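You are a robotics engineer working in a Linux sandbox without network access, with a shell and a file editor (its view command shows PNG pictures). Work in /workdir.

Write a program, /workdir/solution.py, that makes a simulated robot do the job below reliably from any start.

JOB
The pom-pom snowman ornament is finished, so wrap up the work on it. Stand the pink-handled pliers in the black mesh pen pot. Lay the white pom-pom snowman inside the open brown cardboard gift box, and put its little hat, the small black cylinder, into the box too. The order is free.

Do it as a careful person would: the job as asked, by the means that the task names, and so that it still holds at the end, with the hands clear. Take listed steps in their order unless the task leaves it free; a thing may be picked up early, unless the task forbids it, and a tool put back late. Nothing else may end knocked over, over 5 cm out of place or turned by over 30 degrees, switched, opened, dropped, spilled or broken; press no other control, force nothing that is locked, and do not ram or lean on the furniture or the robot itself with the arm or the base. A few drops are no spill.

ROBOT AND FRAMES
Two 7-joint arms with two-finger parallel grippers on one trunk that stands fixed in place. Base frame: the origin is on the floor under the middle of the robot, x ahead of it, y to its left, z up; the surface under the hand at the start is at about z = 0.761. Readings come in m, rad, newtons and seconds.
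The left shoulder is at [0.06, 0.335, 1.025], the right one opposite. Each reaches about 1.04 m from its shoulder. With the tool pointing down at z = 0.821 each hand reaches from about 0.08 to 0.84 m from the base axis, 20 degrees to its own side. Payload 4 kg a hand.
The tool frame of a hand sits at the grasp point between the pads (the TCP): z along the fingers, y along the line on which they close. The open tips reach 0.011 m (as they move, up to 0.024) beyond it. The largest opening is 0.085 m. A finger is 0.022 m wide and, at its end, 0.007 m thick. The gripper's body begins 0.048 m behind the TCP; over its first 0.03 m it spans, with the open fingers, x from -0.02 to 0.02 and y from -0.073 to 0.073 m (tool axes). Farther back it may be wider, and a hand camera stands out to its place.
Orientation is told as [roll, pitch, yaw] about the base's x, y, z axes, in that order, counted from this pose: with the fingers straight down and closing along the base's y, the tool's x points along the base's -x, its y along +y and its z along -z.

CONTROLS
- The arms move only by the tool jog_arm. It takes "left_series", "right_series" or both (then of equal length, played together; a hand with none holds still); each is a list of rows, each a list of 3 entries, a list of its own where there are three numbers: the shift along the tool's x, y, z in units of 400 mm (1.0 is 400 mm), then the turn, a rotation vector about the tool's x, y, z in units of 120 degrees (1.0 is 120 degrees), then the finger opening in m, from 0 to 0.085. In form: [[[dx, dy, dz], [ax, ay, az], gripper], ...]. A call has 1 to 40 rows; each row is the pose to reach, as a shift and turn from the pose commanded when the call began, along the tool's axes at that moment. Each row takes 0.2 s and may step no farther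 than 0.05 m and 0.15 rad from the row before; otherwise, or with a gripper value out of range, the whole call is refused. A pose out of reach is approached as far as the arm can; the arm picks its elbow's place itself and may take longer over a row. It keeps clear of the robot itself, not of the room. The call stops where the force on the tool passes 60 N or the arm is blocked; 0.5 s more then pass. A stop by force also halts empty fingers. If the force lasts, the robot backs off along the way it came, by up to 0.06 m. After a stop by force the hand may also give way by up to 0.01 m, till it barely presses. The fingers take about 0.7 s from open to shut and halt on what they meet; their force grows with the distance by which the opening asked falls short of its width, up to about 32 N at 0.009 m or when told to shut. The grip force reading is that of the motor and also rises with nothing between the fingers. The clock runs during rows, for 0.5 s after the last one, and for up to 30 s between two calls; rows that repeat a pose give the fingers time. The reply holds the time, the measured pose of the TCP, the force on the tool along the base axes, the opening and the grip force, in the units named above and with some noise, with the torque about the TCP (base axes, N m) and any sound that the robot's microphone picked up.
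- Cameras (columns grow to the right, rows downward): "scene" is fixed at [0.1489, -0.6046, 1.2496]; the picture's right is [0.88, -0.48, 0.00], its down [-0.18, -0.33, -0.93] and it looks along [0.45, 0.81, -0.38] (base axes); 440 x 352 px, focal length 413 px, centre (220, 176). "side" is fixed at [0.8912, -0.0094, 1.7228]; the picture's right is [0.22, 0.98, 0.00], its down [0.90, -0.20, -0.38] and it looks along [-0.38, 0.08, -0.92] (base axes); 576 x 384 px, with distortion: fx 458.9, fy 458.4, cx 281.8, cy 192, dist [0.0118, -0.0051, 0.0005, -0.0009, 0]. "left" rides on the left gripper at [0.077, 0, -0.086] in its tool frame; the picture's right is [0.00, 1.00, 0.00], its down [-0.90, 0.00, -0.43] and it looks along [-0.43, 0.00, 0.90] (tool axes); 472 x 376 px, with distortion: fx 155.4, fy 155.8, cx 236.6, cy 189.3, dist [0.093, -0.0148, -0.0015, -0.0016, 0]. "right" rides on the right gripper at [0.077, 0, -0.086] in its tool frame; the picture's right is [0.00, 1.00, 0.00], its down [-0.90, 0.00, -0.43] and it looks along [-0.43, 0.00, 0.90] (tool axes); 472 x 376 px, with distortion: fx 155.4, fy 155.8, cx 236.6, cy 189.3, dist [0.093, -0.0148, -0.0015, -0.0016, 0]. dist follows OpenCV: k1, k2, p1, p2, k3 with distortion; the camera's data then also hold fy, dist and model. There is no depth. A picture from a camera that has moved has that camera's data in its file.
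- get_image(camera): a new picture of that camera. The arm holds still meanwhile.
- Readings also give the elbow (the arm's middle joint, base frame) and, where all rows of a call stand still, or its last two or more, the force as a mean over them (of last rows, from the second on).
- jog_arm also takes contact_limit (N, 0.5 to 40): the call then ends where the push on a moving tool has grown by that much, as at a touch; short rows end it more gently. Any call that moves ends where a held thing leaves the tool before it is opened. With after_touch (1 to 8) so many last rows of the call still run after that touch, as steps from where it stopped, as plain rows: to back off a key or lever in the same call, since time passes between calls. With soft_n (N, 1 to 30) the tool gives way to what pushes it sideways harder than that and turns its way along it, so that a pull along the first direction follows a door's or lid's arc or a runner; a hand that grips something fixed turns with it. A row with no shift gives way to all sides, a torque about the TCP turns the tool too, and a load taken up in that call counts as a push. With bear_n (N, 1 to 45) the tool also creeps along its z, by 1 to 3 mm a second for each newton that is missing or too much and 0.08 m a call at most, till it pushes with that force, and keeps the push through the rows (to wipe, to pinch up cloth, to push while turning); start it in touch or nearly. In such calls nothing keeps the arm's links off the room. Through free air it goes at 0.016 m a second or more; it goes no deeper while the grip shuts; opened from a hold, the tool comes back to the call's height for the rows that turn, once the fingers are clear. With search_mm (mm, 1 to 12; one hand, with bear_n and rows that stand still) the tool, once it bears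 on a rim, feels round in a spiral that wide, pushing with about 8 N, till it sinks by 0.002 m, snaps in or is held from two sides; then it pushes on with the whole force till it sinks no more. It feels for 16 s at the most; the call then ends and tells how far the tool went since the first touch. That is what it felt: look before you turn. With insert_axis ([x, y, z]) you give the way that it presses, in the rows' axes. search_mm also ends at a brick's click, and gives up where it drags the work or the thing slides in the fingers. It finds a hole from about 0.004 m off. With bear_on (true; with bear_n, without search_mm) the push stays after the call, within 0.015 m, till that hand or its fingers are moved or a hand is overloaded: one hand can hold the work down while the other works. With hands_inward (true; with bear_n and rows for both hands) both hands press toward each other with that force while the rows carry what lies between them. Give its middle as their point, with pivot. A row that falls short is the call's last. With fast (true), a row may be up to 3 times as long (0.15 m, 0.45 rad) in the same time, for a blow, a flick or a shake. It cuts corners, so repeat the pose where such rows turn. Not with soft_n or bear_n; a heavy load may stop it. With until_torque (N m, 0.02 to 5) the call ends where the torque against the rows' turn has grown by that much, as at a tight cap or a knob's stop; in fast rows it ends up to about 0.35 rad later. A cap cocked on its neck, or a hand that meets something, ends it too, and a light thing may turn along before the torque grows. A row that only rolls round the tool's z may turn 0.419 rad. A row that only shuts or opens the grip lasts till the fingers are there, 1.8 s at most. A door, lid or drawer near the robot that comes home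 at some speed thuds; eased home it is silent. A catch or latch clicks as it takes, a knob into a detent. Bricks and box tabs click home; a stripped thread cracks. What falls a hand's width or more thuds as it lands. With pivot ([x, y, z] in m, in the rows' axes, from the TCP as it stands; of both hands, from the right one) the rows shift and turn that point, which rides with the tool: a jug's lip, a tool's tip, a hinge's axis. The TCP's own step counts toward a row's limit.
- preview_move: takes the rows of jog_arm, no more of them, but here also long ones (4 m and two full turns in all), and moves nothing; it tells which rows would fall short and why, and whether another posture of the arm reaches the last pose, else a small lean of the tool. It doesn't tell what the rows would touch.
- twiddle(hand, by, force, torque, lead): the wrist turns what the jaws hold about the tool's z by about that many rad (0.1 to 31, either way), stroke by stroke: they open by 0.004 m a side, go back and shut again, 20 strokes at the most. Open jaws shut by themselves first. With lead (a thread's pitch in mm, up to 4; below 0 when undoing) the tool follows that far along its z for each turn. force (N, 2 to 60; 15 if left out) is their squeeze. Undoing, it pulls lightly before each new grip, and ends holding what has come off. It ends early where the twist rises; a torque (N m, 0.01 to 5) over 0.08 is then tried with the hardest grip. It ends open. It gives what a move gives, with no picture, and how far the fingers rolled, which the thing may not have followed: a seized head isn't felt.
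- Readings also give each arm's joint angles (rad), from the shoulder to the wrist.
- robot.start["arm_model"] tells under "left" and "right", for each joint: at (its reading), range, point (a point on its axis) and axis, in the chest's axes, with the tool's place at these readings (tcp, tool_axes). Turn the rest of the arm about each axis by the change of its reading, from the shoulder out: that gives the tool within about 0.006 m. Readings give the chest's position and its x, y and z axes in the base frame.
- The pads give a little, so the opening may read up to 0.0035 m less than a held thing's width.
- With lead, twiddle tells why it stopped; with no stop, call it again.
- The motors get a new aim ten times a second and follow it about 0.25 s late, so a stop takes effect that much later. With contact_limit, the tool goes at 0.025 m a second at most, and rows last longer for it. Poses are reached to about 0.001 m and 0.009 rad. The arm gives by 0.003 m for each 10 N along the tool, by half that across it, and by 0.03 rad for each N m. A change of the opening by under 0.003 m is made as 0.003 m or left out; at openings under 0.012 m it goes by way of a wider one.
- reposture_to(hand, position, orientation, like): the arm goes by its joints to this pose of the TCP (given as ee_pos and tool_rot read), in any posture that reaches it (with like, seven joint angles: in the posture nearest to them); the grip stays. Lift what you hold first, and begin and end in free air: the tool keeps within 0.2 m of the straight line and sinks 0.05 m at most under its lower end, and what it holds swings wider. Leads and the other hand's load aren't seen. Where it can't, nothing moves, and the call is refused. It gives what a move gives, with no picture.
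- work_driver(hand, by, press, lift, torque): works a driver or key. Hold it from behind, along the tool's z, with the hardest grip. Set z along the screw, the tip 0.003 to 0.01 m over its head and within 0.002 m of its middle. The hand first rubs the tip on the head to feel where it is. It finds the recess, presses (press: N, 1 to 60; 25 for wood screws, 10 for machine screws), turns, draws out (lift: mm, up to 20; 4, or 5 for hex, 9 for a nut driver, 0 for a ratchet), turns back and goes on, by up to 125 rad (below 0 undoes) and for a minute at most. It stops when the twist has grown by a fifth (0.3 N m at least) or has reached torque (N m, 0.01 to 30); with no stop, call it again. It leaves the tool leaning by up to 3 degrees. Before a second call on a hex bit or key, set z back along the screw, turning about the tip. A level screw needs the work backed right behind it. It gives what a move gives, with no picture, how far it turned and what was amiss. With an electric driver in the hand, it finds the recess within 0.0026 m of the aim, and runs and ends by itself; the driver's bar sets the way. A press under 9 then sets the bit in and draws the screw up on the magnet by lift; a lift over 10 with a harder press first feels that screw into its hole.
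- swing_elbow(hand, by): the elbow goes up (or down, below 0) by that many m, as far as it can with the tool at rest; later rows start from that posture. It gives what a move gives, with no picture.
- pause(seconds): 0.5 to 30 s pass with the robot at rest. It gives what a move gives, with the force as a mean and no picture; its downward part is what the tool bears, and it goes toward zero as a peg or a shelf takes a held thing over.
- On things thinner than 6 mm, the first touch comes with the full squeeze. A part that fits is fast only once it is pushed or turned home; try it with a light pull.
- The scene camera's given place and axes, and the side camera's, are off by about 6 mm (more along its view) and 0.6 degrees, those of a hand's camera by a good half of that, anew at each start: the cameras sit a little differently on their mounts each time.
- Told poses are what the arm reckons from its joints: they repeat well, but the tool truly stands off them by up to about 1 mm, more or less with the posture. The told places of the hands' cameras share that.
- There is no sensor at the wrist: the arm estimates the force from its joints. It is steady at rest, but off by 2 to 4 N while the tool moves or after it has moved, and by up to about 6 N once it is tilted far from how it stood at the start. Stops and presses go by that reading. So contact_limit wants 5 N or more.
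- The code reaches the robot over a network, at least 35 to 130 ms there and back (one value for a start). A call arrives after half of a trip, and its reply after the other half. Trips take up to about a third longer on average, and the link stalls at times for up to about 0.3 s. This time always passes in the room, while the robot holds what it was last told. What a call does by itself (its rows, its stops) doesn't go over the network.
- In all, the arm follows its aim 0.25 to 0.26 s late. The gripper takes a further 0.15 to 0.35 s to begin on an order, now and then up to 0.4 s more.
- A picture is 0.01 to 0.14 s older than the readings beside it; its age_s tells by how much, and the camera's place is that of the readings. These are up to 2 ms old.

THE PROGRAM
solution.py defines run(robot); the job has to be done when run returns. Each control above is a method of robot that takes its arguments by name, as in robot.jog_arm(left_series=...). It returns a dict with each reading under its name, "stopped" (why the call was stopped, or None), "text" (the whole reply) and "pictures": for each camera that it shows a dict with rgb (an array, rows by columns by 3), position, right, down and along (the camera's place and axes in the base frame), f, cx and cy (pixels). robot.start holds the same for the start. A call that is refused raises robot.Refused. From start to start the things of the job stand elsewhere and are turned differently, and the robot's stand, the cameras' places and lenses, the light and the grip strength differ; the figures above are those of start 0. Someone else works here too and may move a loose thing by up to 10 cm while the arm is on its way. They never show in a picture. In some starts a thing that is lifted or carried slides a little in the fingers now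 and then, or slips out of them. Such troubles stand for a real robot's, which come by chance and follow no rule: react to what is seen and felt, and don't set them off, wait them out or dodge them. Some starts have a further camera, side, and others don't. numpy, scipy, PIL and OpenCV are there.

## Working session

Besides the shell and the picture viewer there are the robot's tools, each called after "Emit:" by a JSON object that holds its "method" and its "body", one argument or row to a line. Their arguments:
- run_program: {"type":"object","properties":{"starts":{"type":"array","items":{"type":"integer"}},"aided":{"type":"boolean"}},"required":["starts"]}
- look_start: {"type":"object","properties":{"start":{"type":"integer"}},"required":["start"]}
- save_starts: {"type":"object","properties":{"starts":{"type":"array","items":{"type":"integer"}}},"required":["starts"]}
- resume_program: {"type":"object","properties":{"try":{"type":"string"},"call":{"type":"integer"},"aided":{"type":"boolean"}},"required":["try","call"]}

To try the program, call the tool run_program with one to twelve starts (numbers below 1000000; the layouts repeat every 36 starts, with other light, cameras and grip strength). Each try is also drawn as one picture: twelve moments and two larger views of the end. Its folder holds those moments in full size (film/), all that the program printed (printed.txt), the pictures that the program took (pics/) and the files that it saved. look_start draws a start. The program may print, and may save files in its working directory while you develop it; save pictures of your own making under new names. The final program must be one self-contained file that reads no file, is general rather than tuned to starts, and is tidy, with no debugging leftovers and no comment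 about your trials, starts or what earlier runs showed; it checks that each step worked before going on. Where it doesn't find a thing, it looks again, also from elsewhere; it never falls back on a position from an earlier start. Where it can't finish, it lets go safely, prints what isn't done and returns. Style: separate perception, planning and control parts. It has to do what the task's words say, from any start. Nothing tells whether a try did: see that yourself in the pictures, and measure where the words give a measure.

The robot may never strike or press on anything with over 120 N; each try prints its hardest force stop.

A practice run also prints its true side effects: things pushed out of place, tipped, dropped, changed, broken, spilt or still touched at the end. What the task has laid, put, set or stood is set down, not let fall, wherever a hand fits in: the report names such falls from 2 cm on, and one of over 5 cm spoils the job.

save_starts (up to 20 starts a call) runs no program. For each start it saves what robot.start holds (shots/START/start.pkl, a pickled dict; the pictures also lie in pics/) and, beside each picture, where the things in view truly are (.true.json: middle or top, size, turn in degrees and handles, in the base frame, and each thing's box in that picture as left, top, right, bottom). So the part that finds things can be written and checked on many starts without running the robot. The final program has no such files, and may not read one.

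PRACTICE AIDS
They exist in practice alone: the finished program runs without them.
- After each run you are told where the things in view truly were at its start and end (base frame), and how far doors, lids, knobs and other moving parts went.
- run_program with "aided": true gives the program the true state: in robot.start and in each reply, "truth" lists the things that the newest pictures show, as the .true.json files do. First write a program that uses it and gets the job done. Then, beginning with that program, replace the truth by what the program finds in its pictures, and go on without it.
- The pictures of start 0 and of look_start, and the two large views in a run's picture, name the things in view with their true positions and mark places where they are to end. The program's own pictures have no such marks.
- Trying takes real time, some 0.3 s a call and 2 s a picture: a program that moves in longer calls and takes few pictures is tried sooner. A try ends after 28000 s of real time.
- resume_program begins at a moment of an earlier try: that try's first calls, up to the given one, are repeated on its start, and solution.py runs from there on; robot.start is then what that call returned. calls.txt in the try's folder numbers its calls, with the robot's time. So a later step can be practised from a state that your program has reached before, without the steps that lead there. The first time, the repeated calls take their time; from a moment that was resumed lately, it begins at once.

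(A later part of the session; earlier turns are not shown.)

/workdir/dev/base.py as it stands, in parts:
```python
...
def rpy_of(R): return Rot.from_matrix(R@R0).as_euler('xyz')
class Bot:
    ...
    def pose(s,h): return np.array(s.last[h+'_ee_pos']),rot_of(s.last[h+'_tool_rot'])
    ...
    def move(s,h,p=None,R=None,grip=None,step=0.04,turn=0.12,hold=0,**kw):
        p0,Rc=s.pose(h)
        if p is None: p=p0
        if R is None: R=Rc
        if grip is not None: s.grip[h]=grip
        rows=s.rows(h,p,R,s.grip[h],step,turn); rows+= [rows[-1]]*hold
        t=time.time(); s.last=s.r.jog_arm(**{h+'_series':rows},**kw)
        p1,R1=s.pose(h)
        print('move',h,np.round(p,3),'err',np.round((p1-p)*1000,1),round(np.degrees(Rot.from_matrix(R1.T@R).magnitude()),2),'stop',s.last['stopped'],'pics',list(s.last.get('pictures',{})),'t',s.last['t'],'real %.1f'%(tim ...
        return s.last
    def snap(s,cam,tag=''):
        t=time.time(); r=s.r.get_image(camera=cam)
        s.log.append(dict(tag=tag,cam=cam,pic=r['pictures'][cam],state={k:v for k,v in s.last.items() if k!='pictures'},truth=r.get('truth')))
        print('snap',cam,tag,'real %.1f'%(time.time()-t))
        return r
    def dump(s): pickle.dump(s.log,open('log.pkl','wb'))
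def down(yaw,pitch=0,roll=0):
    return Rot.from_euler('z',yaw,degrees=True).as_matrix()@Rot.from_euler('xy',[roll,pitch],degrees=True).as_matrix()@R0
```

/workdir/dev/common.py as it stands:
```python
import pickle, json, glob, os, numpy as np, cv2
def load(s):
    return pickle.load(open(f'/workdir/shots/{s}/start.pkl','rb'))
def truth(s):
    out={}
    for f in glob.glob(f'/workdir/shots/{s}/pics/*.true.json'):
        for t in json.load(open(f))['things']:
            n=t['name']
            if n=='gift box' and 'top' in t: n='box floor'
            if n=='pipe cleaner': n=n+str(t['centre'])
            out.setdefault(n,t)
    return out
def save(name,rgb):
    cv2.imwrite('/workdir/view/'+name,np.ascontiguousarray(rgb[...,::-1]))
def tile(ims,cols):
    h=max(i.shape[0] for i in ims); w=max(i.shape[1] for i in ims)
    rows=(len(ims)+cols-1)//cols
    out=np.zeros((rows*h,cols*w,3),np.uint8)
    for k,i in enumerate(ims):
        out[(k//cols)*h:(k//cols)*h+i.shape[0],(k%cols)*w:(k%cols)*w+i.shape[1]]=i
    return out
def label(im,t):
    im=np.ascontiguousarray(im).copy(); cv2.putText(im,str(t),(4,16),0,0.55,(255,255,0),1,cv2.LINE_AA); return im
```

View /workdir/view/a.png

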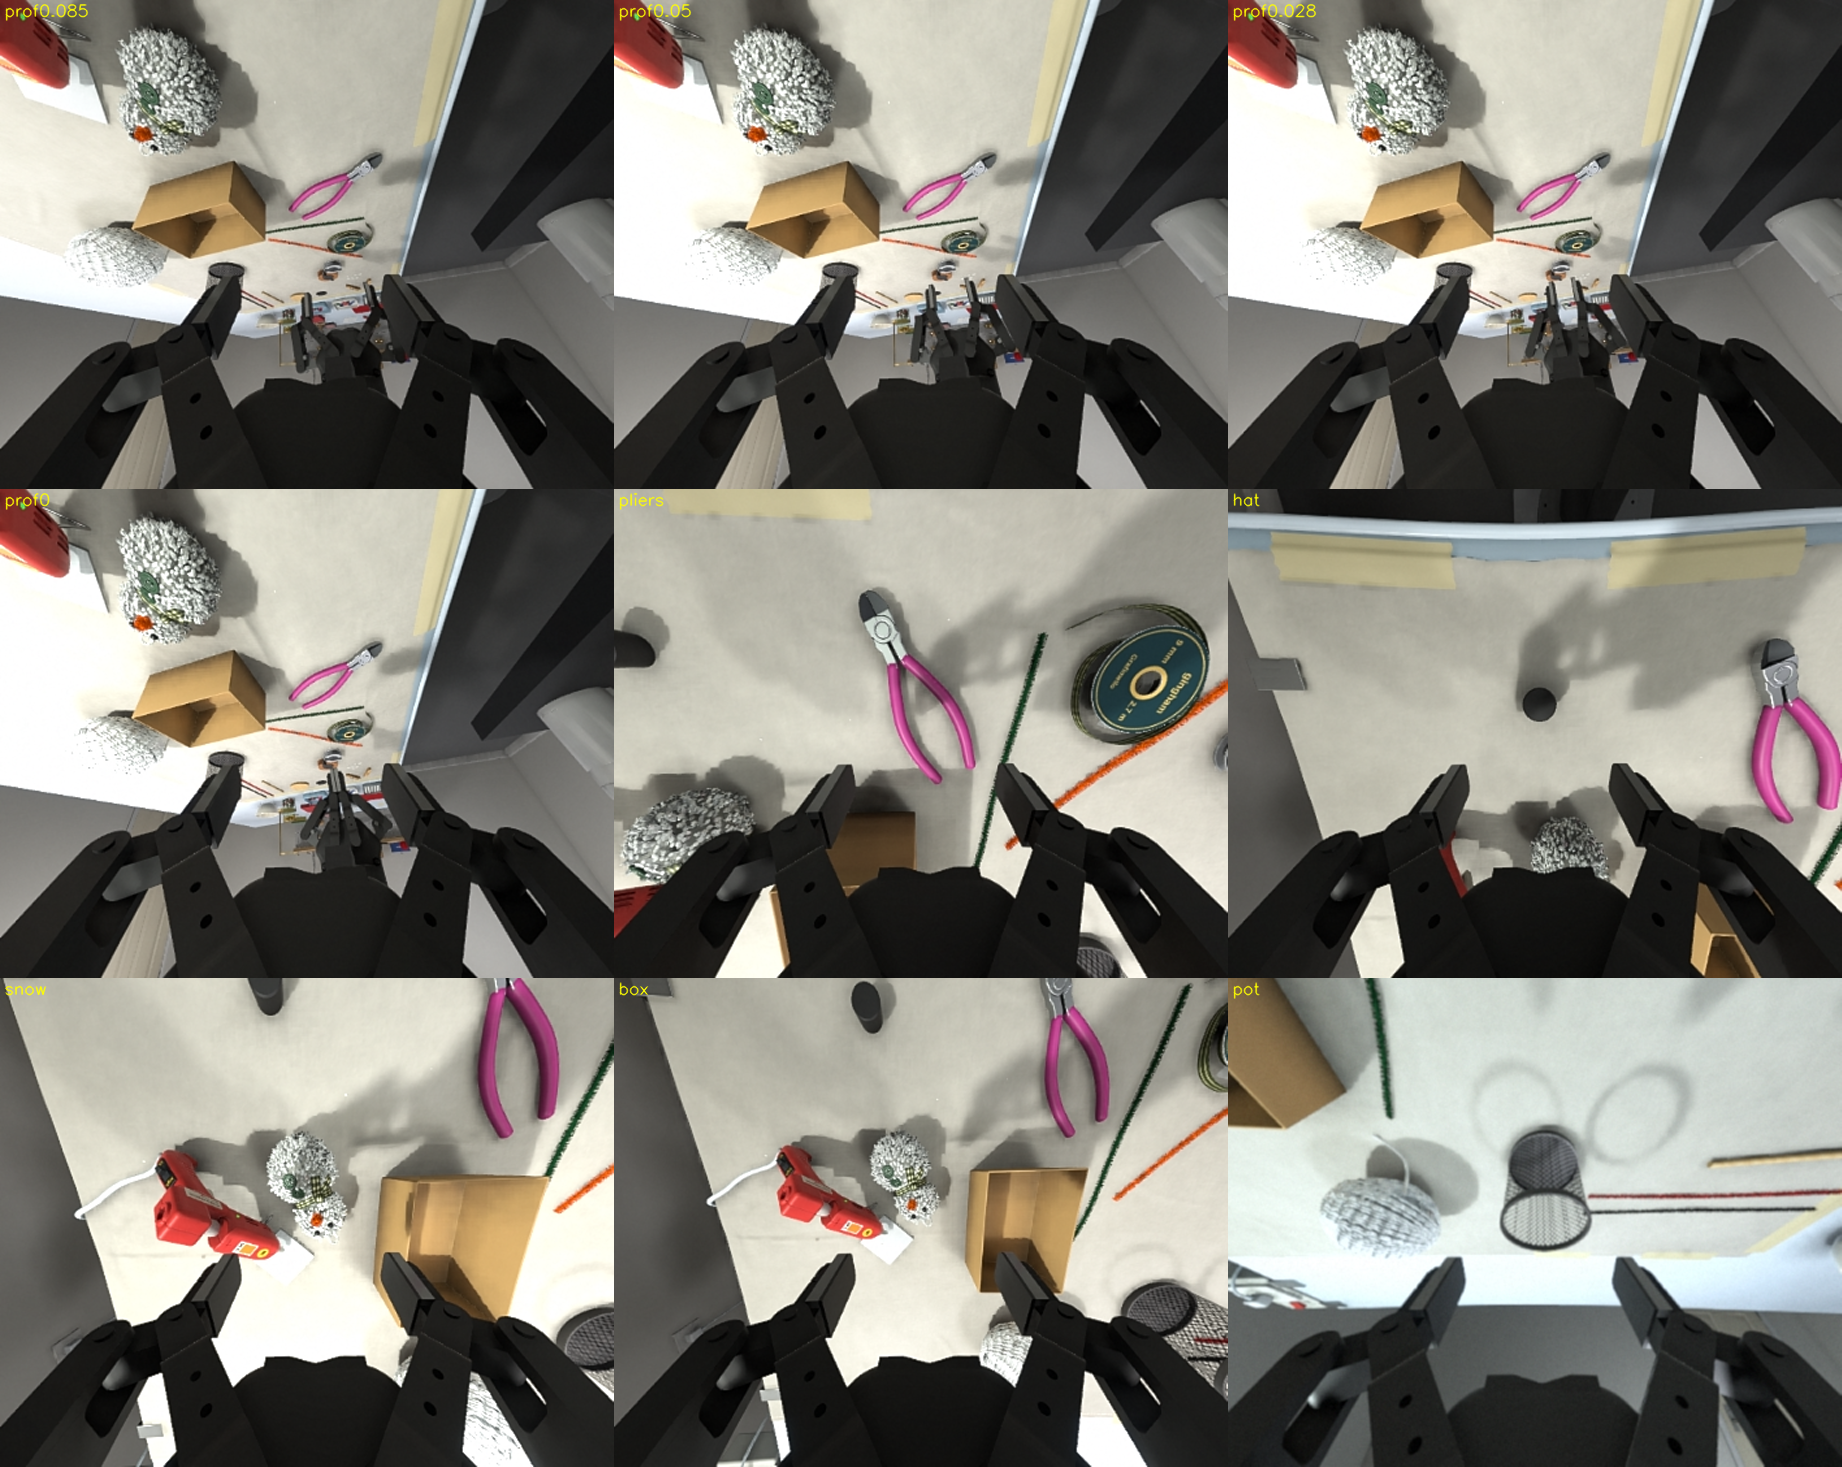

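```bash
cd /workdir/dev; cat >> common.py <<'E'
def project(p,X):
    X=np.asarray(X,float)-p['position']
    z=X@p['along']; x=X@p['right']/z; y=X@p['down']/z
    k1,k2,p1,p2,k3=p.get('dist',np.zeros(5))
    r2=x*x+y*y; g=1+k1*r2+k2*r2**2+k3*r2**3
    xd=x*g+2*p1*x*y+p2*(r2+2*x*x); yd=y*g+p1*(r2+2*y*y)+2*p2*x*y
    return np.stack([p['cx']+p['f']*xd,p['cy']+p.get('fy',p['f'])*yd],-1)
def ortho(p,c,ex,ey,half,res,grid=0.01):
    a=np.arange(-half[0],half[0],res); b=np.arange(-half[1],half[1],res)
    X=np.array(c)+a[None,:,None]*np.array(ex)+b[:,None,None]*np.array(ey)
    uv=project(p,X).astype(np.float32)
    im=cv2.remap(p['rgb'],uv[...,0],uv[...,1],cv2.INTER_CUBIC)
    if grid:
        o=im.copy()
        for k in range(-30,31):
            u=int(round((k*grid+half[0])/res)); v=int(round((k*grid+half[1])/res))
            col=(0,0,255) if k==0 else (0,160,255)
            cv2.line(o,(u,0),(u,im.shape[0]),col,1); cv2.line(o,(0,v),(im.shape[1],v),col,1)
        im=cv2.addWeighted(im,0.7,o,0.3,0)
    return im
E
python3 -c "
from common import *
L={l['tag']:l['pic'] for l in pickle.load(open('../runs/003_start0/log.pkl','rb'))}
a=np.radians(-154+11)
i1=ortho(L['pliers'],(0.473+0.05*-np.cos(a),0.013-0.05*np.sin(a),0.767),(np.cos(a),np.sin(a),0),(np.sin(a),-np.cos(a),0),(0.1,0.05),0.00022)
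a=np.radians(22)
i2=ortho(L['snow'],(0.635,-0.128,0.787),(np.cos(a),np.sin(a),0),(np.sin(a),-np.cos(a),0),(0.1,0.05),0.00022)
save('a.png',tile([i1,i2],1))
"
```

```text
(no output)
```

View /workdir/view/a.png

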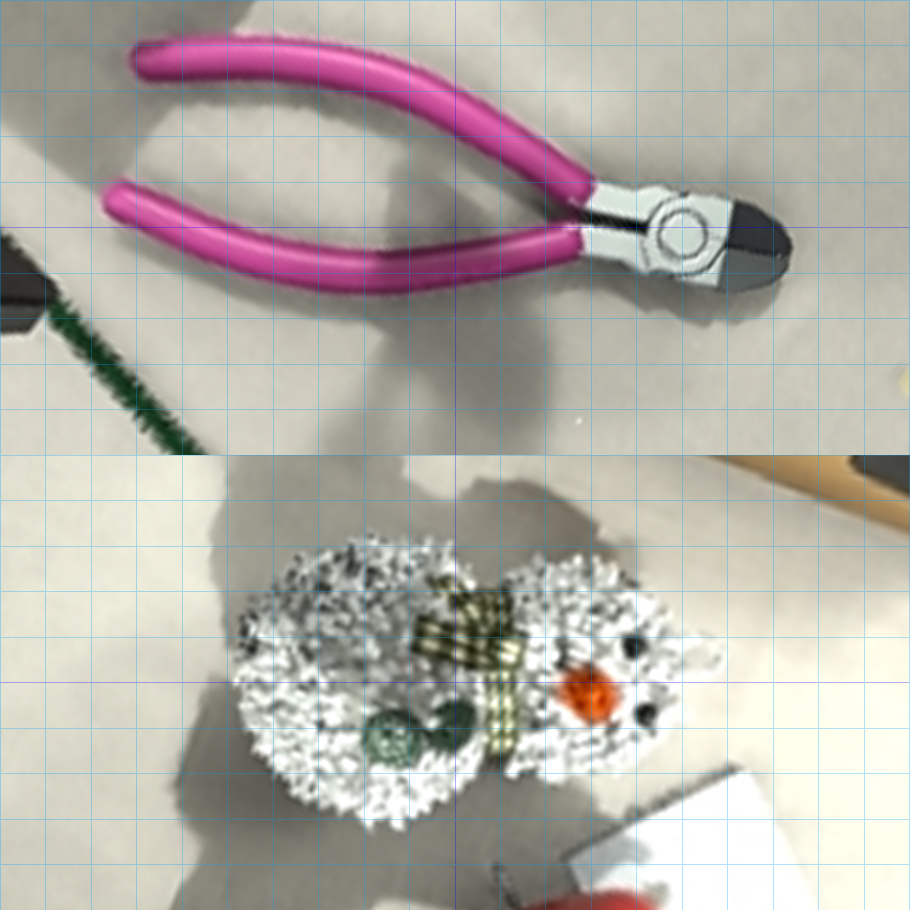

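```bash
cd /workdir; cat >> dev/base.py <<'E'
class Kin:
    def __init__(s,start,h):
        m=start['arm_model'][h]; A=np.array(start['chest axes']).T; o=np.array(start['chest position'])
        s.at=np.array(m['at']); s.lim=np.array(m['range'])
        s.pt=np.array(m['point'])@A.T+o; s.ax=np.array(m['axis'])@A.T; s.ax/=np.linalg.norm(s.ax,axis=1)[:,None]
        s.tcp=A@np.array(m['tcp'])+o; s.R=Rot.from_matrix(A@np.array(m['tool_axes']).T).as_matrix()
    def fk(s,q):
        Rs=Rot.from_rotvec(s.ax*(np.array(q)-s.at)[:,None]).as_matrix()
        R=np.eye(3); t=np.zeros(3); P=np.empty((7,3)); W=np.empty((7,3))
        for i in range(7):
            P[i]=R@s.pt[i]+t; W[i]=R@s.ax[i]
            R=R@Rs[i]; t=P[i]-R@s.pt[i]
        return R@s.tcp+t,R@s.R,P,W
    def ik(s,p,R,q,it=60):
        q=np.array(q,float)
        for k in range(it):
            x,Q,P,W=s.fk(q)
            e=np.r_[p-x,0.3*Rot.from_matrix(R@Q.T).as_rotvec()]
            if np.linalg.norm(e)<3e-4: return q
            J=np.r_[np.cross(W,x-P).T,0.3*W.T]
            dq=J.T@np.linalg.solve(J@J.T+1e-4*np.eye(6),e)
            q=np.clip(q+dq*min(1,0.4/np.abs(dq).max()),s.lim[:,0]+0.05,s.lim[:,1]-0.05)
        return None
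def repose(b,h,p,R,like=None):
    t=time.time()
    kw={} if like is None else dict(like=[float(v) for v in like])
    b.last=b.r.reposture_to(hand=h,position=[float(v) for v in p],orientation=[float(v) for v in rpy_of(R)],**kw)
    p1,R1=b.pose(h)
    print('repose',h,np.round(p,3),'err',np.round((p1-p)*1000,1),round(np.degrees(Rot.from_matrix(R1.T@R).magnitude()),2),b.last['stopped'],'t',b.last['t'],'real %.1f'%(time.time()-t),'like',None if like is None else np.round(like,2),'q',b.last[h+'_joint angles'])
def tr(r,n):
    for t in r.get('truth') or []:
        if t['name']==n and 'top' not in t: return {k:v for k,v in t.items() if k not in('box','name','size')}
E
cd dev; python3 -c "
from common import *
from base import *
d=load(0)
for h in ('left','right'):
    k=Kin(d,h)
    for q in ([0,0.5,0,1.2,0,1.0,0],[0.3,0.5,0,1.2,0,1.44,0],[0,0.5,0.3,1.2,0,1.44,0],[0,0.5,0,1.2,0,1.44,0.3]):
        x,R,P,W=k.fk(q); print(h,q,x.round(3),R[:,0].round(2),R[:,2].round(2),P[3].round(3),P[5].round(3))
L=pickle.load(open('../runs/003_start0/log.pkl','rb'))
for l in L:
    for h in ('left','right'):
        x,R,_,_=Kin(d,h).fk(l['state'][h+'_joint angles']); print(h,((x-l['state'][h+'_ee_pos'])*1000).round(1),end=' ')
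    print()
"; cd ..
cat dev/base.py > solution.py; cat >> solution.py <<'E'
def run(robot):
    b=Bot(robot)
    K={h:Kin(robot.start,h) for h in('left','right')}
    # finger profile under the side camera
    R=down(180,90)
    p=np.array([0.80,0.0,1.42])
    q=K['left'].ik(p,R,[0.4,0.3,0,1.4,0,-0.3,0]); repose(b,'left',p,R,q)
    for g in (0.085,0.05,0.028):
        b.move('left',grip=g,hold=5); b.snap('side','prof%g'%g)
    b.move('left',grip=0.085)
    p=np.array([0.5,0.4,1.05]); R=down(180)
    repose(b,'left',p,R,K['left'].ik(p,R,[0,0.5,0,1.4,0,1.2,0]))
    # snowman
    a=np.radians(20); ax=np.array([np.cos(a),np.sin(a),0]); c=np.array([0.635,-0.128,0.0])
    R=down(200)
    p=c+[0,0,0.95]; repose(b,'right',p,R,K['right'].ik(p,R,[0,0.5,0,1.4,0,1.2,0]))
    for name,off,z,g in [('head',0.028,0.797,0.062),('neck',0.009,0.797,0.075),('body',-0.018,0.80,0.075)]:
        p=c+ax*off
        b.move('right',p+[0,0,0.86],grip=g,hold=3); r=b.snap('right',name+' hover')
        b.move('right',p+[0,0,z],contact_limit=8)
        for w in np.arange(g-0.008,0.02,-0.006):
            r=b.move('right',grip=float(w),hold=1)
            if r['right_grasp_force']>22: break
        b.move('right',grip=0.0,hold=1); r=b.snap('right',name+' held'); print(tr(r,'pom-pom snowman'))
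        b.move('right',p+[0,0,z+0.04],step=0.01,hold=3); r=b.snap('right',name+' lifted');r=b.snap('scene',name+' lifted'); print(tr(r,'pom-pom snowman'))
        b.move('right',p+[0,0,z],contact_limit=6)
        b.move('right',grip=g,hold=1); b.move('right',p+[0,0,0.86]); r=b.snap('right',name+' after');print(tr(r,'pom-pom snowman'))
    b.dump()
E
```

```text
left [0, 0.5, 0, 1.2, 0, 1.0, 0] [0.706 0.329 1.074] [ 0.9  -0.    0.43] [ 0.43 -0.   -0.9 ] [0.262 0.335 1.394] [0.573 0.329 1.353]
left [0.3, 0.5, 0, 1.2, 0, 1.44, 0] [0.55  0.177 1.044] [ 0.96 -0.3   0.  ] [ 0. -0. -1.] [0.254 0.276 1.394] [0.55  0.177 1.353]
left [0, 0.5, 0.3, 1.2, 0, 1.44, 0] [0.56  0.46  1.052] [0.97 0.26 0.02] [-0.02  0.14 -0.99] [0.263 0.336 1.393] [0.565 0.416 1.358]
left [0, 0.5, 0, 1.2, 0, 1.44, 0.3] [0.574 0.329 1.044] [ 0.96 -0.3   0.  ] [ 0. -0. -1.] [0.262 0.335 1.394] [0.573 0.329 1.353]
right [0, 0.5, 0, 1.2, 0, 1.0, 0] [ 0.706 -0.329  1.074] [ 0.9  -0.    0.43] [ 0.43 -0.   -0.9 ] [ 0.262 -0.335  1.394] [ 0.573 -0.329  1.353]
right [0.3, 0.5, 0, 1.2, 0, 1.44, 0] [ 0.55  -0.177  1.044] [0.96 0.3  0.  ] [ 0.  0. -1.] [ 0.254 -0.275  1.394] [ 0.55  -0.177  1.353]
right [0, 0.5, 0.3, 1.2, 0, 1.44, 0] [ 0.56  -0.46   1.052] [ 0.97 -0.26  0.02] [-0.02 -0.14 -0.99] [ 0.263 -0.336  1.393] [ 0.565 -0.416  1.358]
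right [0, 0.5, 0, 1.2, 0, 1.44, 0.3] [ 0.574 -0.328  1.044] [0.96 0.3  0.  ] [ 0.  0. -1.] [ 0.262 -0.335  1.394] [ 0.573 -0.329  1.353]
left [-0.   0.6  0.4] right [ 0.4 -0.2  0.1] 
left [-0.1 -0.3  0.5] right [-0.1  0.1 -0.8] 
left [-0.1 -0.3  0.5] right [-0.1  0.1 -0.8] 
left [-0.1 -0.3  0.5] right [-0.1  0.1 -0.8] 
left [-0.1 -0.3  0.5] right [-0.1  0.1 -0.8] 
left [ 0.1  0.4 -0.7] right [-0.4  0.  -0.6] 
left [ 0.1  0.4 -0.7] right [ 0.1 -0.1  0.4] 
left [ 0.1  0.  -0.7] right [-0.5  0.3 -0.3] 
left [ 0.1  0.4 -0.7] right [ 0.3  0.1 -0.1] 
left [-0.4  0.  -0.6] right [-0.3 -0.2 -0.1] 
```

Emit:
{"method": "run_program", "body": {
  "starts": [0],
  "aided": true
}}

```text
start 0: the program ran to its end; ended at 103 s after 68 calls; force stops 0; side effects: none; picture: runs/004_start0/film.png
truly, at the start (base frame, m): cutting pliers middle [0.525, 0.028, 0.766], turned -154.0 degrees; pen pot middle [0.819, 0.206, 0.81], turned 174.0 degrees; pom-pom snowman middle [0.635, -0.128, 0.784]; gift box top [0.69, -0.01, 0.765], turned 0.0 degrees; toy hat crown middle [0.489, -0.158, 0.772], turned -150.0 degrees; gift box middle [0.69, -0.01, 0.796], turned 0.0 degrees; glue gun middle [0.656, -0.208, 0.81], turned 48.0 degrees; glue gun trigger middle [0.646, -0.219, 0.791], turned to -0.0 degrees (shut 0.0, open 16.0); checked ribbon middle [0.507, 0.197, 0.766], its own corners [[0.498, 0.223, 0.763], [0.475, 0.145, 0.761], [0.476, 0.145, 0.77], [0.498, 0.223, 0.772]], 36% lying open; ribbon spool middle [0.514, 0.2, 0.767], turned -24.0 degrees; pliers handle middle [0.515, 0.046, 0.766], turned to -0.0 degrees (shut 0.0, open 38.0); pipe cleaner middle [0.579, 0.205, 0.763]; grey second winding arch middle [0.563, 0.287, 0.769], turned to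 0.0 degrees (shut 0.0, open 120.0); pom-pom maker middle [0.569, 0.3, 0.771], turned -15.0 degrees; pipe cleaner middle [0.626, 0.1, 0.763]; grey first winding arch middle [0.574, 0.312, 0.769], turned to -0.0 degrees (shut 0.0, open 120.0)
truly, at the end (base frame, m): cutting pliers middle [0.525, 0.028, 0.766], turned -154.0 degrees; pen pot middle [0.819, 0.206, 0.81], turned 174.0 degrees; pom-pom snowman middle [0.641, -0.125, 0.784]; gift box top [0.69, -0.01, 0.765], turned 0.0 degrees; toy hat crown middle [0.489, -0.158, 0.772], turned -150.0 degrees; gift box middle [0.69, -0.01, 0.796], turned 0.0 degrees; glue gun middle [0.656, -0.212, 0.81], turned 47.0 degrees; glue gun trigger middle [0.646, -0.222, 0.791], turned to -0.0 degrees (shut 0.0, open 16.0); wire stand middle [0.68, -0.186, 0.767], turned to 0.0 degrees (shut 0.0, open 100.0); drip tile middle [0.717, -0.158, 0.763], turned -42.0 degrees; pliers handle middle [0.515, 0.046, 0.766], turned to -0.0 degrees (shut 0.0, open 38.0); pipe cleaner middle [0.626, 0.1, 0.763]; yarn end middle [0.813, 0.048, 0.776]; brown second winding arch middle [0.576, 0.343, 0.769], turned to -0.0 degrees (shut 0.0, open 120.0); pom-pom maker middle [0.592, 0.347, 0.771], turned -70.0 degrees; clothes peg middle [0.488, 0.494, 0.766], turned -104.0 degrees
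truly, parts that move: glue gun trigger turns from 0 (shut) to 16 (open) degrees: -0 at the start, -0 to -0 on the way, -0 at the end; pliers handle turns from 0 (shut) to 38 (open) degrees: -0 at the start, -0 to -0 on the way, -0 at the end; grey second winding arch turns from 0 (shut) to 120 (open) degrees: 0 at the start, 0 to 0 on the way, 0 at the end; grey first winding arch turns from 0 (shut) to 120 (open) degrees: -0 at the start, -0 to -0 on the way, -0 at the end; brown second winding arch turns from 0 (shut) to 120 (open) degrees: -0 at the start, -0 to -0 on the way, -0 at the end; clothes peg leg turns from 0 (shut) to 13 (open) degrees: -0 at the start, -0 to -0 on the way, -0 at the end; brown first winding arch turns from 0 (shut) to 120 (open) degrees: 0 at the start, 0 to 0 on the way, 0 at the end; clothes peg leg turns from 0 (shut) to 13 (open) degrees: -0 at the start, -0 to -0 on the way, -0 at the end
ics [] t 85.9 real 4.2 q [0.291, 0.906, -0.089, 1.265, 0.086, 0.972, -0.042] F [-1.3, -0.5, 0.3] w 0.0557 0.0
move right [ 0.617 -0.134  0.8  ] err [0.  0.  0.1] 0.0 stop None pics [] t 87.8 real 7.5 q [0.291, 0.904, -0.089, 1.264, 0.086, 0.972, -0.044] F [-1.2, -0.5, 0.3] w 0.0487 0.1
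move right [ 0.617 -0.134  0.8  ] err [0.1 0.  0.2] 0.11 stop None pics [] t 89.2 real 5.1 q [0.291, 0.904, -0.089, 1.264, 0.086, 0.972, -0.044] F [-1.4, -0.7, 0.5] w 0.0432 1.1
move right [ 0.618 -0.134  0.8  ] err [0.1 0.2 0.3] 0.0 stop None pics [] t 90.6 real 6.0 q [0.291, 0.904, -0.089, 1.264, 0.086, 0.972, -0.044] F [-1.3, -0.7, 0.5] w 0.0377 0.9
move right [ 0.618 -0.134  0.8  ] err [ 0.   0.  -0.2] 0.11 stop None pics [] t 92.7 real 9.0 q [0.291, 0.904, -0.089, 1.265, 0.087, 0.972, -0.044] F [-0.8, -0.5, 0.7] w 0.0319 1.7
move right [ 0.618 -0.134  0.8  ] err [0.1 0.  0.4] 0.0 stop None pics [] t 94.2 real 7.4 q [0.291, 0.904, -0.089, 1.265, 0.087, 0.972, -0.044] F [-0.9, -0.5, 0.9] w 0.0261 3.4
move right [ 0.618 -0.134  0.801] err [ 0.1  0.1 -0.4] 0.16 stop None pics [] t 96.0 real 7.1 q [0.29, 0.906, -0.091, 1.262, 0.086, 0.974, -0.042] F [-0.4, -0.4, 1.3] w 0.0093 29.7
snap right body held real 1.3
{'centre': [0.64, -0.127, 0.782], 'corners': [[0.685, -0.135, 0.782], [0.683, -0.103, 0.784], [0.597, -0.133, 0.773], [0.602, -0.149, 0.773]], 'top_z': 0.814}
move right [ 0.618 -0.134  0.84 ] err [-0.6 -0.1 -0.4] 0.0 stop None pics [] t 98.1 real 5.1 q [0.288, 0.853, -0.094, 1.229, 0.08, 1.059, -0.037] F [-0.8, -0.3, 0.1] w 0.0093 29.2
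snap right body lifted real 1.3
snap scene body lifted real 1.0
{'centre': [0.64, -0.126, 0.819], 'corners': [[0.686, -0.133, 0.817], [0.674, -0.095, 0.804], [0.596, -0.136, 0.822], [0.602, -0.15, 0.811]], 'top_z': 0.853}
move right [ 0.618 -0.134  0.8  ] err [0.2 0.3 1. ] 0.11 stop None pics [] t 100.4 real 5.9 q [0.29, 0.906, -0.089, 1.26, 0.084, 0.976, -0.04] F [-1.9, -1.1, 4.9] w 0.0087 29.1
move right [ 0.618 -0.134  0.801] err [-0.3 -0.1 -0.9] 0.0 stop None pics [] t 102.2 real 3.4 q [0.29, 0.906, -0.089, 1.262, 0.084, 0.974, -0.04] F [-0.1, -0.9, 2.4] w 0.0748 0.0
move right [ 0.618 -0.134  0.86 ] err [ 0.8 -0.2  0.3] 0.13 stop None pics [] t 103.1 real 1.8 q [0.286, 0.831, -0.094, 1.204, 0.077, 1.107, -0.033] F [0.3, -0.3, -0.1] w 0.0748 0.2
snap right body after real 1.3
{'centre': [0.641, -0.125, 0.784], 'corners': [[0.687, -0.132, 0.782], [0.675, -0.094, 0.769], [0.596, -0.13, 0.787], [0.603, -0.149, 0.776]], 'top_z': 0.816}
```

```bash
cd /workdir/runs/004_start0; grep -v '^snap' printed.txt | sed -E 's/ q \[[^]]*\] F/ F/; s/pics \[\] //; s/stop None //' | cut -c1-200 | head -52; cd ../../dev;  python3 -c "
from common import *
L=pickle.load(open('../runs/004_start0/log.pkl','rb'))
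ims=[ortho(l['pic'],l['state']['left_ee_pos']-np.array([0.035,0,0]),(0,1,0),(1,0,0),(0.09,0.07),0.0003) for l in L[:3]]
ims=[(255*(i/255.)**0.6).astype(np.uint8) for i in ims]
ims+=[label(cv2.resize(l['pic']['rgb'],None,fx=1.25,fy=1.25),l['tag']) for l in L if 'lifted' in l['tag'] and l['cam']=='right']
save('a.png',tile(ims,3))
"
```

```text
solution.py:71: UserWarning: Gimbal lock detected. Setting third angle to zero since it is not possible to uniquely determine all angles.
  q=K['left'].ik(p,R,[0.4,0.3,0,1.4,0,-0.3,0]); repose(b,'left',p,R,q)
repose left [0.8  0.   1.42] err [0.2 0.2 0. ] 0.3 None t 7.2 real 10.0 like [ 1.13  0.98  1.86  0.88 -1.12  0.57 -0.09] q [0.719, 0.578, 0.157, 0.855, -1.869, -0.613, 1.827]
move left [0.8  0.   1.42] err [-0.3  0.   0.1] 0.06 t 9.0 real 2.6 F [-5.6, -2.1, -4.1] w 0.0853 0.1
move left [0.8  0.   1.42] err [0. 0. 0.] 0.17 t 11.4 real 3.0 F [-5.6, -2.2, -4.1] w 0.0505 0.1
move left [0.8  0.   1.42] err [0. 0. 0.] 0.17 t 13.7 real 3.6 F [-5.7, -2.1, -4.1] w 0.0284 0.1
move left [0.8  0.   1.42] err [0. 0. 0.] 0.0 t 15.6 real 2.6 F [-5.7, -2.1, -4.1] w 0.0853 0.2
repose left [0.5  0.4  1.05] err [-0.3 -0.1  0. ] 0.21 None t 22.0 real 9.6 like [-0.15  0.33  0.02  1.44 -0.01  1.37  0.17] q [-0.131, 0.328, 0.045, 1.445, -0.017, 1.365, 0.176]
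repose right [ 0.635 -0.128  0.95 ] err [ 0.  -0.2  0. ] 0.29 None t 30.2 real 13.1 like [ 0.29  0.8  -0.1   0.96  0.08  1.38 -0.03] q [0.3, 0.799, -0.079, 0.965, 0.052, 1.379, -0.016]
move right [ 0.661 -0.118  0.86 ] err [-0.  -0.4 -0.3] 0.41 t 31.9 real 3.1 F [-0.9, 0.4, 0.8] w 0.0621 0.0
move right [ 0.661 -0.118  0.797] err [0.2 0.5 1.6] 0.2 t 35.1 real 5.8 F [-0.1, -1.0, 5.0] w 0.0623 0.8
move right [ 0.662 -0.118  0.799] err [-0.2  0.4 -0.7] 0.24 t 36.5 real 3.4 F [-0.6, 0.3, 4.3] w 0.0545 0.1
move right [ 0.661 -0.118  0.798] err [-0.4 -0.4 -0.8] 0.53 t 37.9 real 5.7 F [-0.5, -0.6, 0.9] w 0.0484 0.0
move right [ 0.661 -0.118  0.797] err [0.1 0.1 0.2] 0.0 t 39.2 real 3.6 F [-0.5, -0.7, 1.0] w 0.0423 0.4
move right [ 0.661 -0.118  0.797] err [0. 0. 0.] 0.0 t 40.6 real 5.4 F [-0.8, -0.6, 1.1] w 0.0365 0.1
move right [ 0.661 -0.118  0.797] err [-0.1  0.   0.1] 0.0 t 42.5 real 7.5 F [-0.7, -0.6, 1.2] w 0.0304 1.2
move right [ 0.661 -0.118  0.797] err [0.1 0.  0.2] 0.0 t 43.9 real 7.5 F [-0.5, -0.7, 1.4] w 0.0249 2.2
move right [ 0.661 -0.118  0.798] err [0.2 0.2 0. ] 0.11 t 45.6 real 7.9 F [-1.1, -0.7, 2.5] w 0.0072 28.6
{'centre': [0.636, -0.129, 0.783], 'corners': [[0.684, -0.118, 0.776], [0.687, -0.109, 0.772], [0.598, -0.115, 0.787], [0.603, -0.156, 0.776]], 'top_z': 0.813}
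move right [ 0.661 -0.118  0.837] err [ 0.2 -0.5 -0.4] 0.11 t 47.7 real 7.5 F [-2.0, -0.6, -0.7] w 0.0072 28.1
{'centre': [0.636, -0.131, 0.82], 'corners': [[0.687, -0.109, 0.81], [0.676, -0.107, 0.802], [0.593, -0.141, 0.821], [0.625, -0.167, 0.814]], 'top_z': 0.85}
move right [ 0.661 -0.118  0.797] err [ 0.3 -0.1  0.9] 0.11 t 50.0 real 8.8 F [0.0, -0.8, 4.4] w 0.0067 27.0
move right [ 0.662 -0.118  0.798] err [-0.5  0.1 -1.1] 0.0 t 51.6 real 6.3 F [-1.1, -0.1, 2.4] w 0.0621 0.1
move right [ 0.661 -0.118  0.86 ] err [0.5 0.  0.2] 0.0 t 52.6 real 3.5 F [-1.3, -0.2, -0.5] w 0.0621 0.1
{'centre': [0.636, -0.132, 0.784], 'corners': [[0.685, -0.118, 0.777], [0.666, -0.1, 0.773], [0.593, -0.142, 0.786], [0.625, -0.168, 0.777]], 'top_z': 0.813}
move right [ 0.643 -0.125  0.86 ] err [-0.4  0.3  0.4] 0.0 t 54.0 real 4.2 F [-0.3, 0.9, -0.1] w 0.0751 0.0
move right [ 0.643 -0.125  0.797] err [-0.1  0.2  9.5] 0.26 stop stopped in row 2 (right hand): the force on the tool changed by as much as was asked; the commanded pose now lies on the row's line, as
move right [ 0.643 -0.125  0.806] err [-0.5 -0.7  0.2] 0.11 t 58.4 real 4.1 F [0.2, -0.4, 1.3] w 0.0673 0.2
move right [ 0.643 -0.125  0.807] err [0. 0. 0.] 0.0 t 59.6 real 2.7 F [0.0, -0.4, 1.2] w 0.0612 0.1
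move right [ 0.643 -0.125  0.807] err [0.1 0.  0. ] 0.11 t 60.9 real 4.6 F [0.2, -0.5, 1.2] w 0.0551 0.1
move right [ 0.643 -0.125  0.807] err [0.  0.  0.1] 0.0 t 62.3 real 4.8 F [0.3, -0.7, 1.4] w 0.0493 0.0
move right [ 0.643 -0.125  0.807] err [0.  0.  0.1] 0.0 t 63.7 real 4.6 F [0.2, -0.7, 1.3] w 0.0432 0.4
move right [ 0.643 -0.125  0.807] err [0.  0.  0.1] 0.0 t 65.1 real 4.6 F [0.2, -0.5, 1.5] w 0.0377 0.3
move right [ 0.643 -0.125  0.807] err [ 0.   0.1 -0.5] 0.0 t 67.1 real 8.7 F [-0.4, 0.3, 1.5] w 0.0325 1.9
move right [ 0.643 -0.125  0.806] err [0.1 0.1 0.3] 0.11 t 68.3 real 4.3 F [-0.2, 0.2, 1.4] w 0.0255 1.7
move right [ 0.643 -0.125  0.807] err [0.1 0.  0.4] 0.0 t 70.2 real 8.9 F [0.0, -0.1, 1.9] w 0.0064 23.6
{'centre': [0.635, -0.129, 0.782], 'corners': [[0.679, -0.131, 0.771], [0.672, -0.099, 0.777], [0.594, -0.125, 0.789], [0.604, -0.158, 0.776]], 'top_z': 0.812}
move right [ 0.643 -0.125  0.837] err [ 0.5  0.  -0.6] 0.0 t 72.1 real 8.0 F [-0.2, -0.2, -1.3] w 0.0061 22.9
{'centre': [0.636, -0.128, 0.809], 'corners': [[0.68, -0.13, 0.8], [0.673, -0.098, 0.807], [0.595, -0.126, 0.813], [0.605, -0.157, 0.807]], 'top_z': 0.837}
move right [ 0.643 -0.125  0.797] err [0.5 0.4 6.7] 0.0 stop stopped in row 1 (right hand): the force on the tool changed by as much as was asked; the commanded pose now lies on the row's line, as far
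move right [ 0.644 -0.124  0.804] err [-0.7 -0.5 -0.7] 0.0 t 76.7 real 8.8 F [-1.0, -0.1, 0.0] w 0.0757 0.0
move right [ 0.643 -0.125  0.86 ] err [ 0.4 -0.3 -0.1] 0.11 t 77.6 real 3.9 F [-0.8, -0.2, -1.6] w 0.0757 0.1
{'centre': [0.638, -0.129, 0.783], 'corners': [[0.683, -0.137, 0.771], [0.672, -0.099, 0.77], [0.605, -0.11, 0.785], [0.612, -0.158, 0.781]], 'top_z': 0.812}
move right [ 0.618 -0.134  0.86 ] err [-0.1  0.2  0.2] 0.16 t 79.1 real 4.2 F [0.1, 0.0, 1.7] w 0.0757 0.1
move right [ 0.618 -0.134  0.8  ] err [-0.7 -0.  -0.4] 0.11 t 82.1 real 5.0 F [-1.0, -0.8, 0.1] w 0.0757 0.0
move right [ 0.617 -0.134  0.8  ] err [0.  0.  0.1] 0.0 t 83.5 real 5.2 F [-1.3, -0.8, 0.1] w 0.0676 0.0
move right [ 0.617 -0.134  0.8  ] err [0. 0. 0.] 0.0 t 84.7 real 5.7 F [-1.3, -0.7, 0.0] w 0.0615 0.0
move right [ 0.617 -0.134  0.8  ] err [0.  0.  0.1] 0.0 t 85.9 real 4.2 F [-1.3, -0.5, 0.3] w 0.0557 0.0
move right [ 0.617 -0.134  0.8  ] err [0.  0.  0.1] 0.0 t 87.8 real 7.5 F [-1.2, -0.5, 0.3] w 0.0487 0.1
move right [ 0.617 -0.134  0.8  ] err [0.1 0.  0.2] 0.11 t 89.2 real 5.1 F [-1.4, -0.7, 0.5] w 0.0432 1.1
move right [ 0.618 -0.134  0.8  ] err [0.1 0.2 0.3] 0.0 t 90.6 real 6.0 F [-1.3, -0.7, 0.5] w 0.0377 0.9
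move right [ 0.618 -0.134  0.8  ] err [ 0.   0.  -0.2] 0.11 t 92.7 real 9.0 F [-0.8, -0.5, 0.7] w 0.0319 1.7
```

View /workdir/view/a.png

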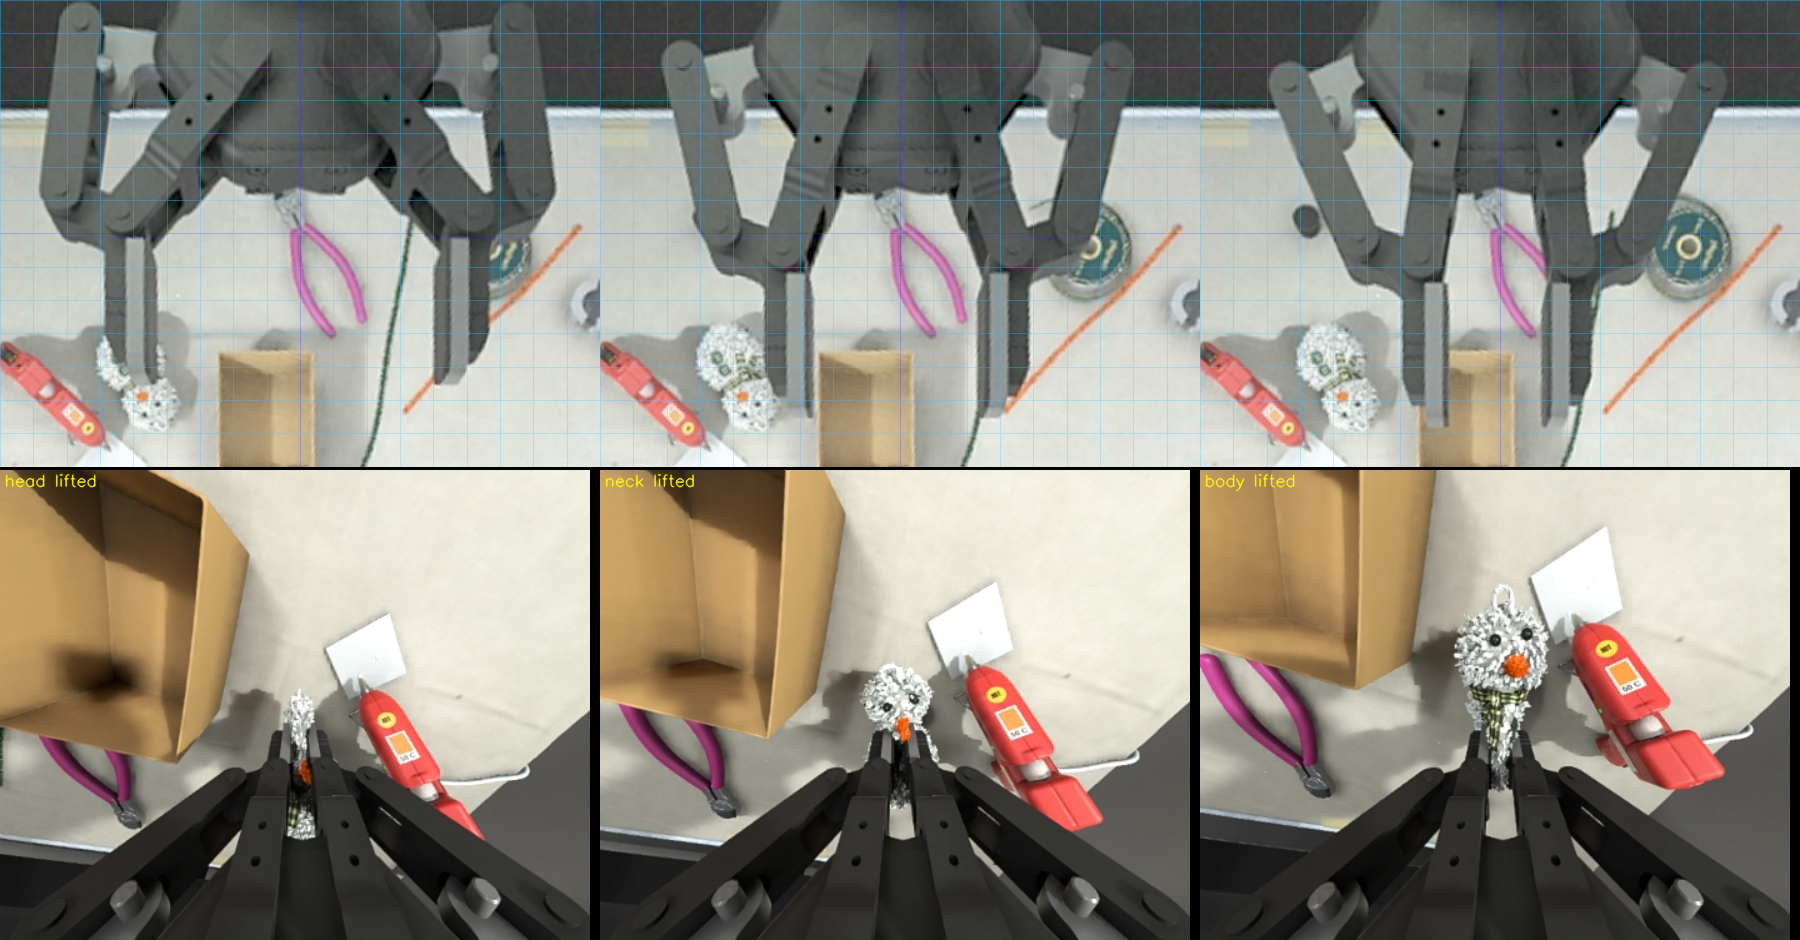

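```bash
cd /workdir; sed -i "s/'stop',s.last\['stopped'\],'pics',list(s.last.get('pictures',{})),/(s.last['stopped'] or '')[:60],/; s/,'q',s.last\[h+'_joint angles'\],'F'/,'F'/" dev/base.py
cat dev/base.py > solution.py; cat >> solution.py <<'E'
def reach(w): return np.sqrt(0.0575**2-(w/2-0.0055)**2)-0.033
def run(robot):
    b=Bot(robot)
    K={h:Kin(robot.start,h) for h in('left','right')}
    h='left'
    a=np.radians(27); ax=np.array([np.cos(a),np.sin(a),0]); p=np.array([0.473,0.013,0])+0.098*ax
    R=down(207)
    b.move('right',[0.42,-0.35,1.1])
    repose(b,h,p+[0,0,0.95],R,K[h].ik(p+[0,0,0.95],R,[0,0.5,0,1.4,0,1.2,0]))
    b.move(h,p+[0,0,0.83],grip=0.068); b.snap(h,'hover')
    b.move(h,p+[0,0,0.775],contact_limit=6); print('touch tip z',b.pose(h)[0][2]-reach(0.068), b.last['text'])
    b.move(h,p+[0,0,0.7835])
    r=b.move(h,grip=0.0,hold=1); r=b.snap(h,'held'); print(tr(r,'cutting pliers'),tr(r,'pliers handle'))
    b.move(h,p+[0,0,0.84],step=0.02,hold=3); r=b.snap(h,'lifted'); print(tr(r,'cutting pliers'),tr(r,'pliers handle')); print(b.last['left_torque'])
    b.move(h,[0.66,0.22,1.0],down(170)); r=b.snap(h,'carried'); print(tr(r,'cutting pliers'),tr(r,'pliers handle'))
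    R=down(170,80)
    b.move(h,[0.835,0.203,1.01],R); print(b.last['left_joint angles']); r=b.snap(h,'above'); print(tr(r,'cutting pliers'),tr(r,'pliers handle')); b.snap('scene','above')
    b.move(h,[0.835,0.203,0.93],step=0.02); b.snap('scene','in')
    b.move(h,[0.835,0.203,0.87],contact_limit=6);print(b.last['left_joint angles']); r=b.snap(h,'down'); b.snap('scene','down'); print(tr(r,'cutting pliers'),tr(r,'pen pot'))
    b.move(h,grip=0.075,hold=2); r=b.snap(h,'open'); print(tr(r,'cutting pliers'),tr(r,'pen pot'))
    p,R=b.pose(h); b.move(h,p-R[:,2]*0.08+[0,0,0.02]); r=b.snap(h,'back');b.snap('scene','back'); print(tr(r,'cutting pliers'),tr(r,'pen pot'))
    b.move(h,[0.55,0.4,1.05],down(180,20))
    h='right'; R=down(180); c=np.array([0.69,-0.01,0])
    repose(b,h,c+[0,0,0.92],R,K[h].ik(c+[0,0,0.92],R,[0,0.5,0,1.4,0,1.2,0]))
    b.move(h,grip=0.02)
    for d in (0.015,0.025,0.033,0.039,0.045,0.05):
        b.move(h,c+[0,0,0.831-d+reach(0.04)],contact_limit=6)
        r=b.move(h,grip=0.085,hold=1); w=r['right_grip_width']
        print('DEPTH',0.831-(b.pose(h)[0][2]-reach(w)),'thick',(0.079-w)/2)
        b.move(h,grip=0.014,hold=1)
    b.move(h,c+[0,0,0.92]); b.snap(h,'box')
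    b.dump()
E
```

```text
(no output)
```

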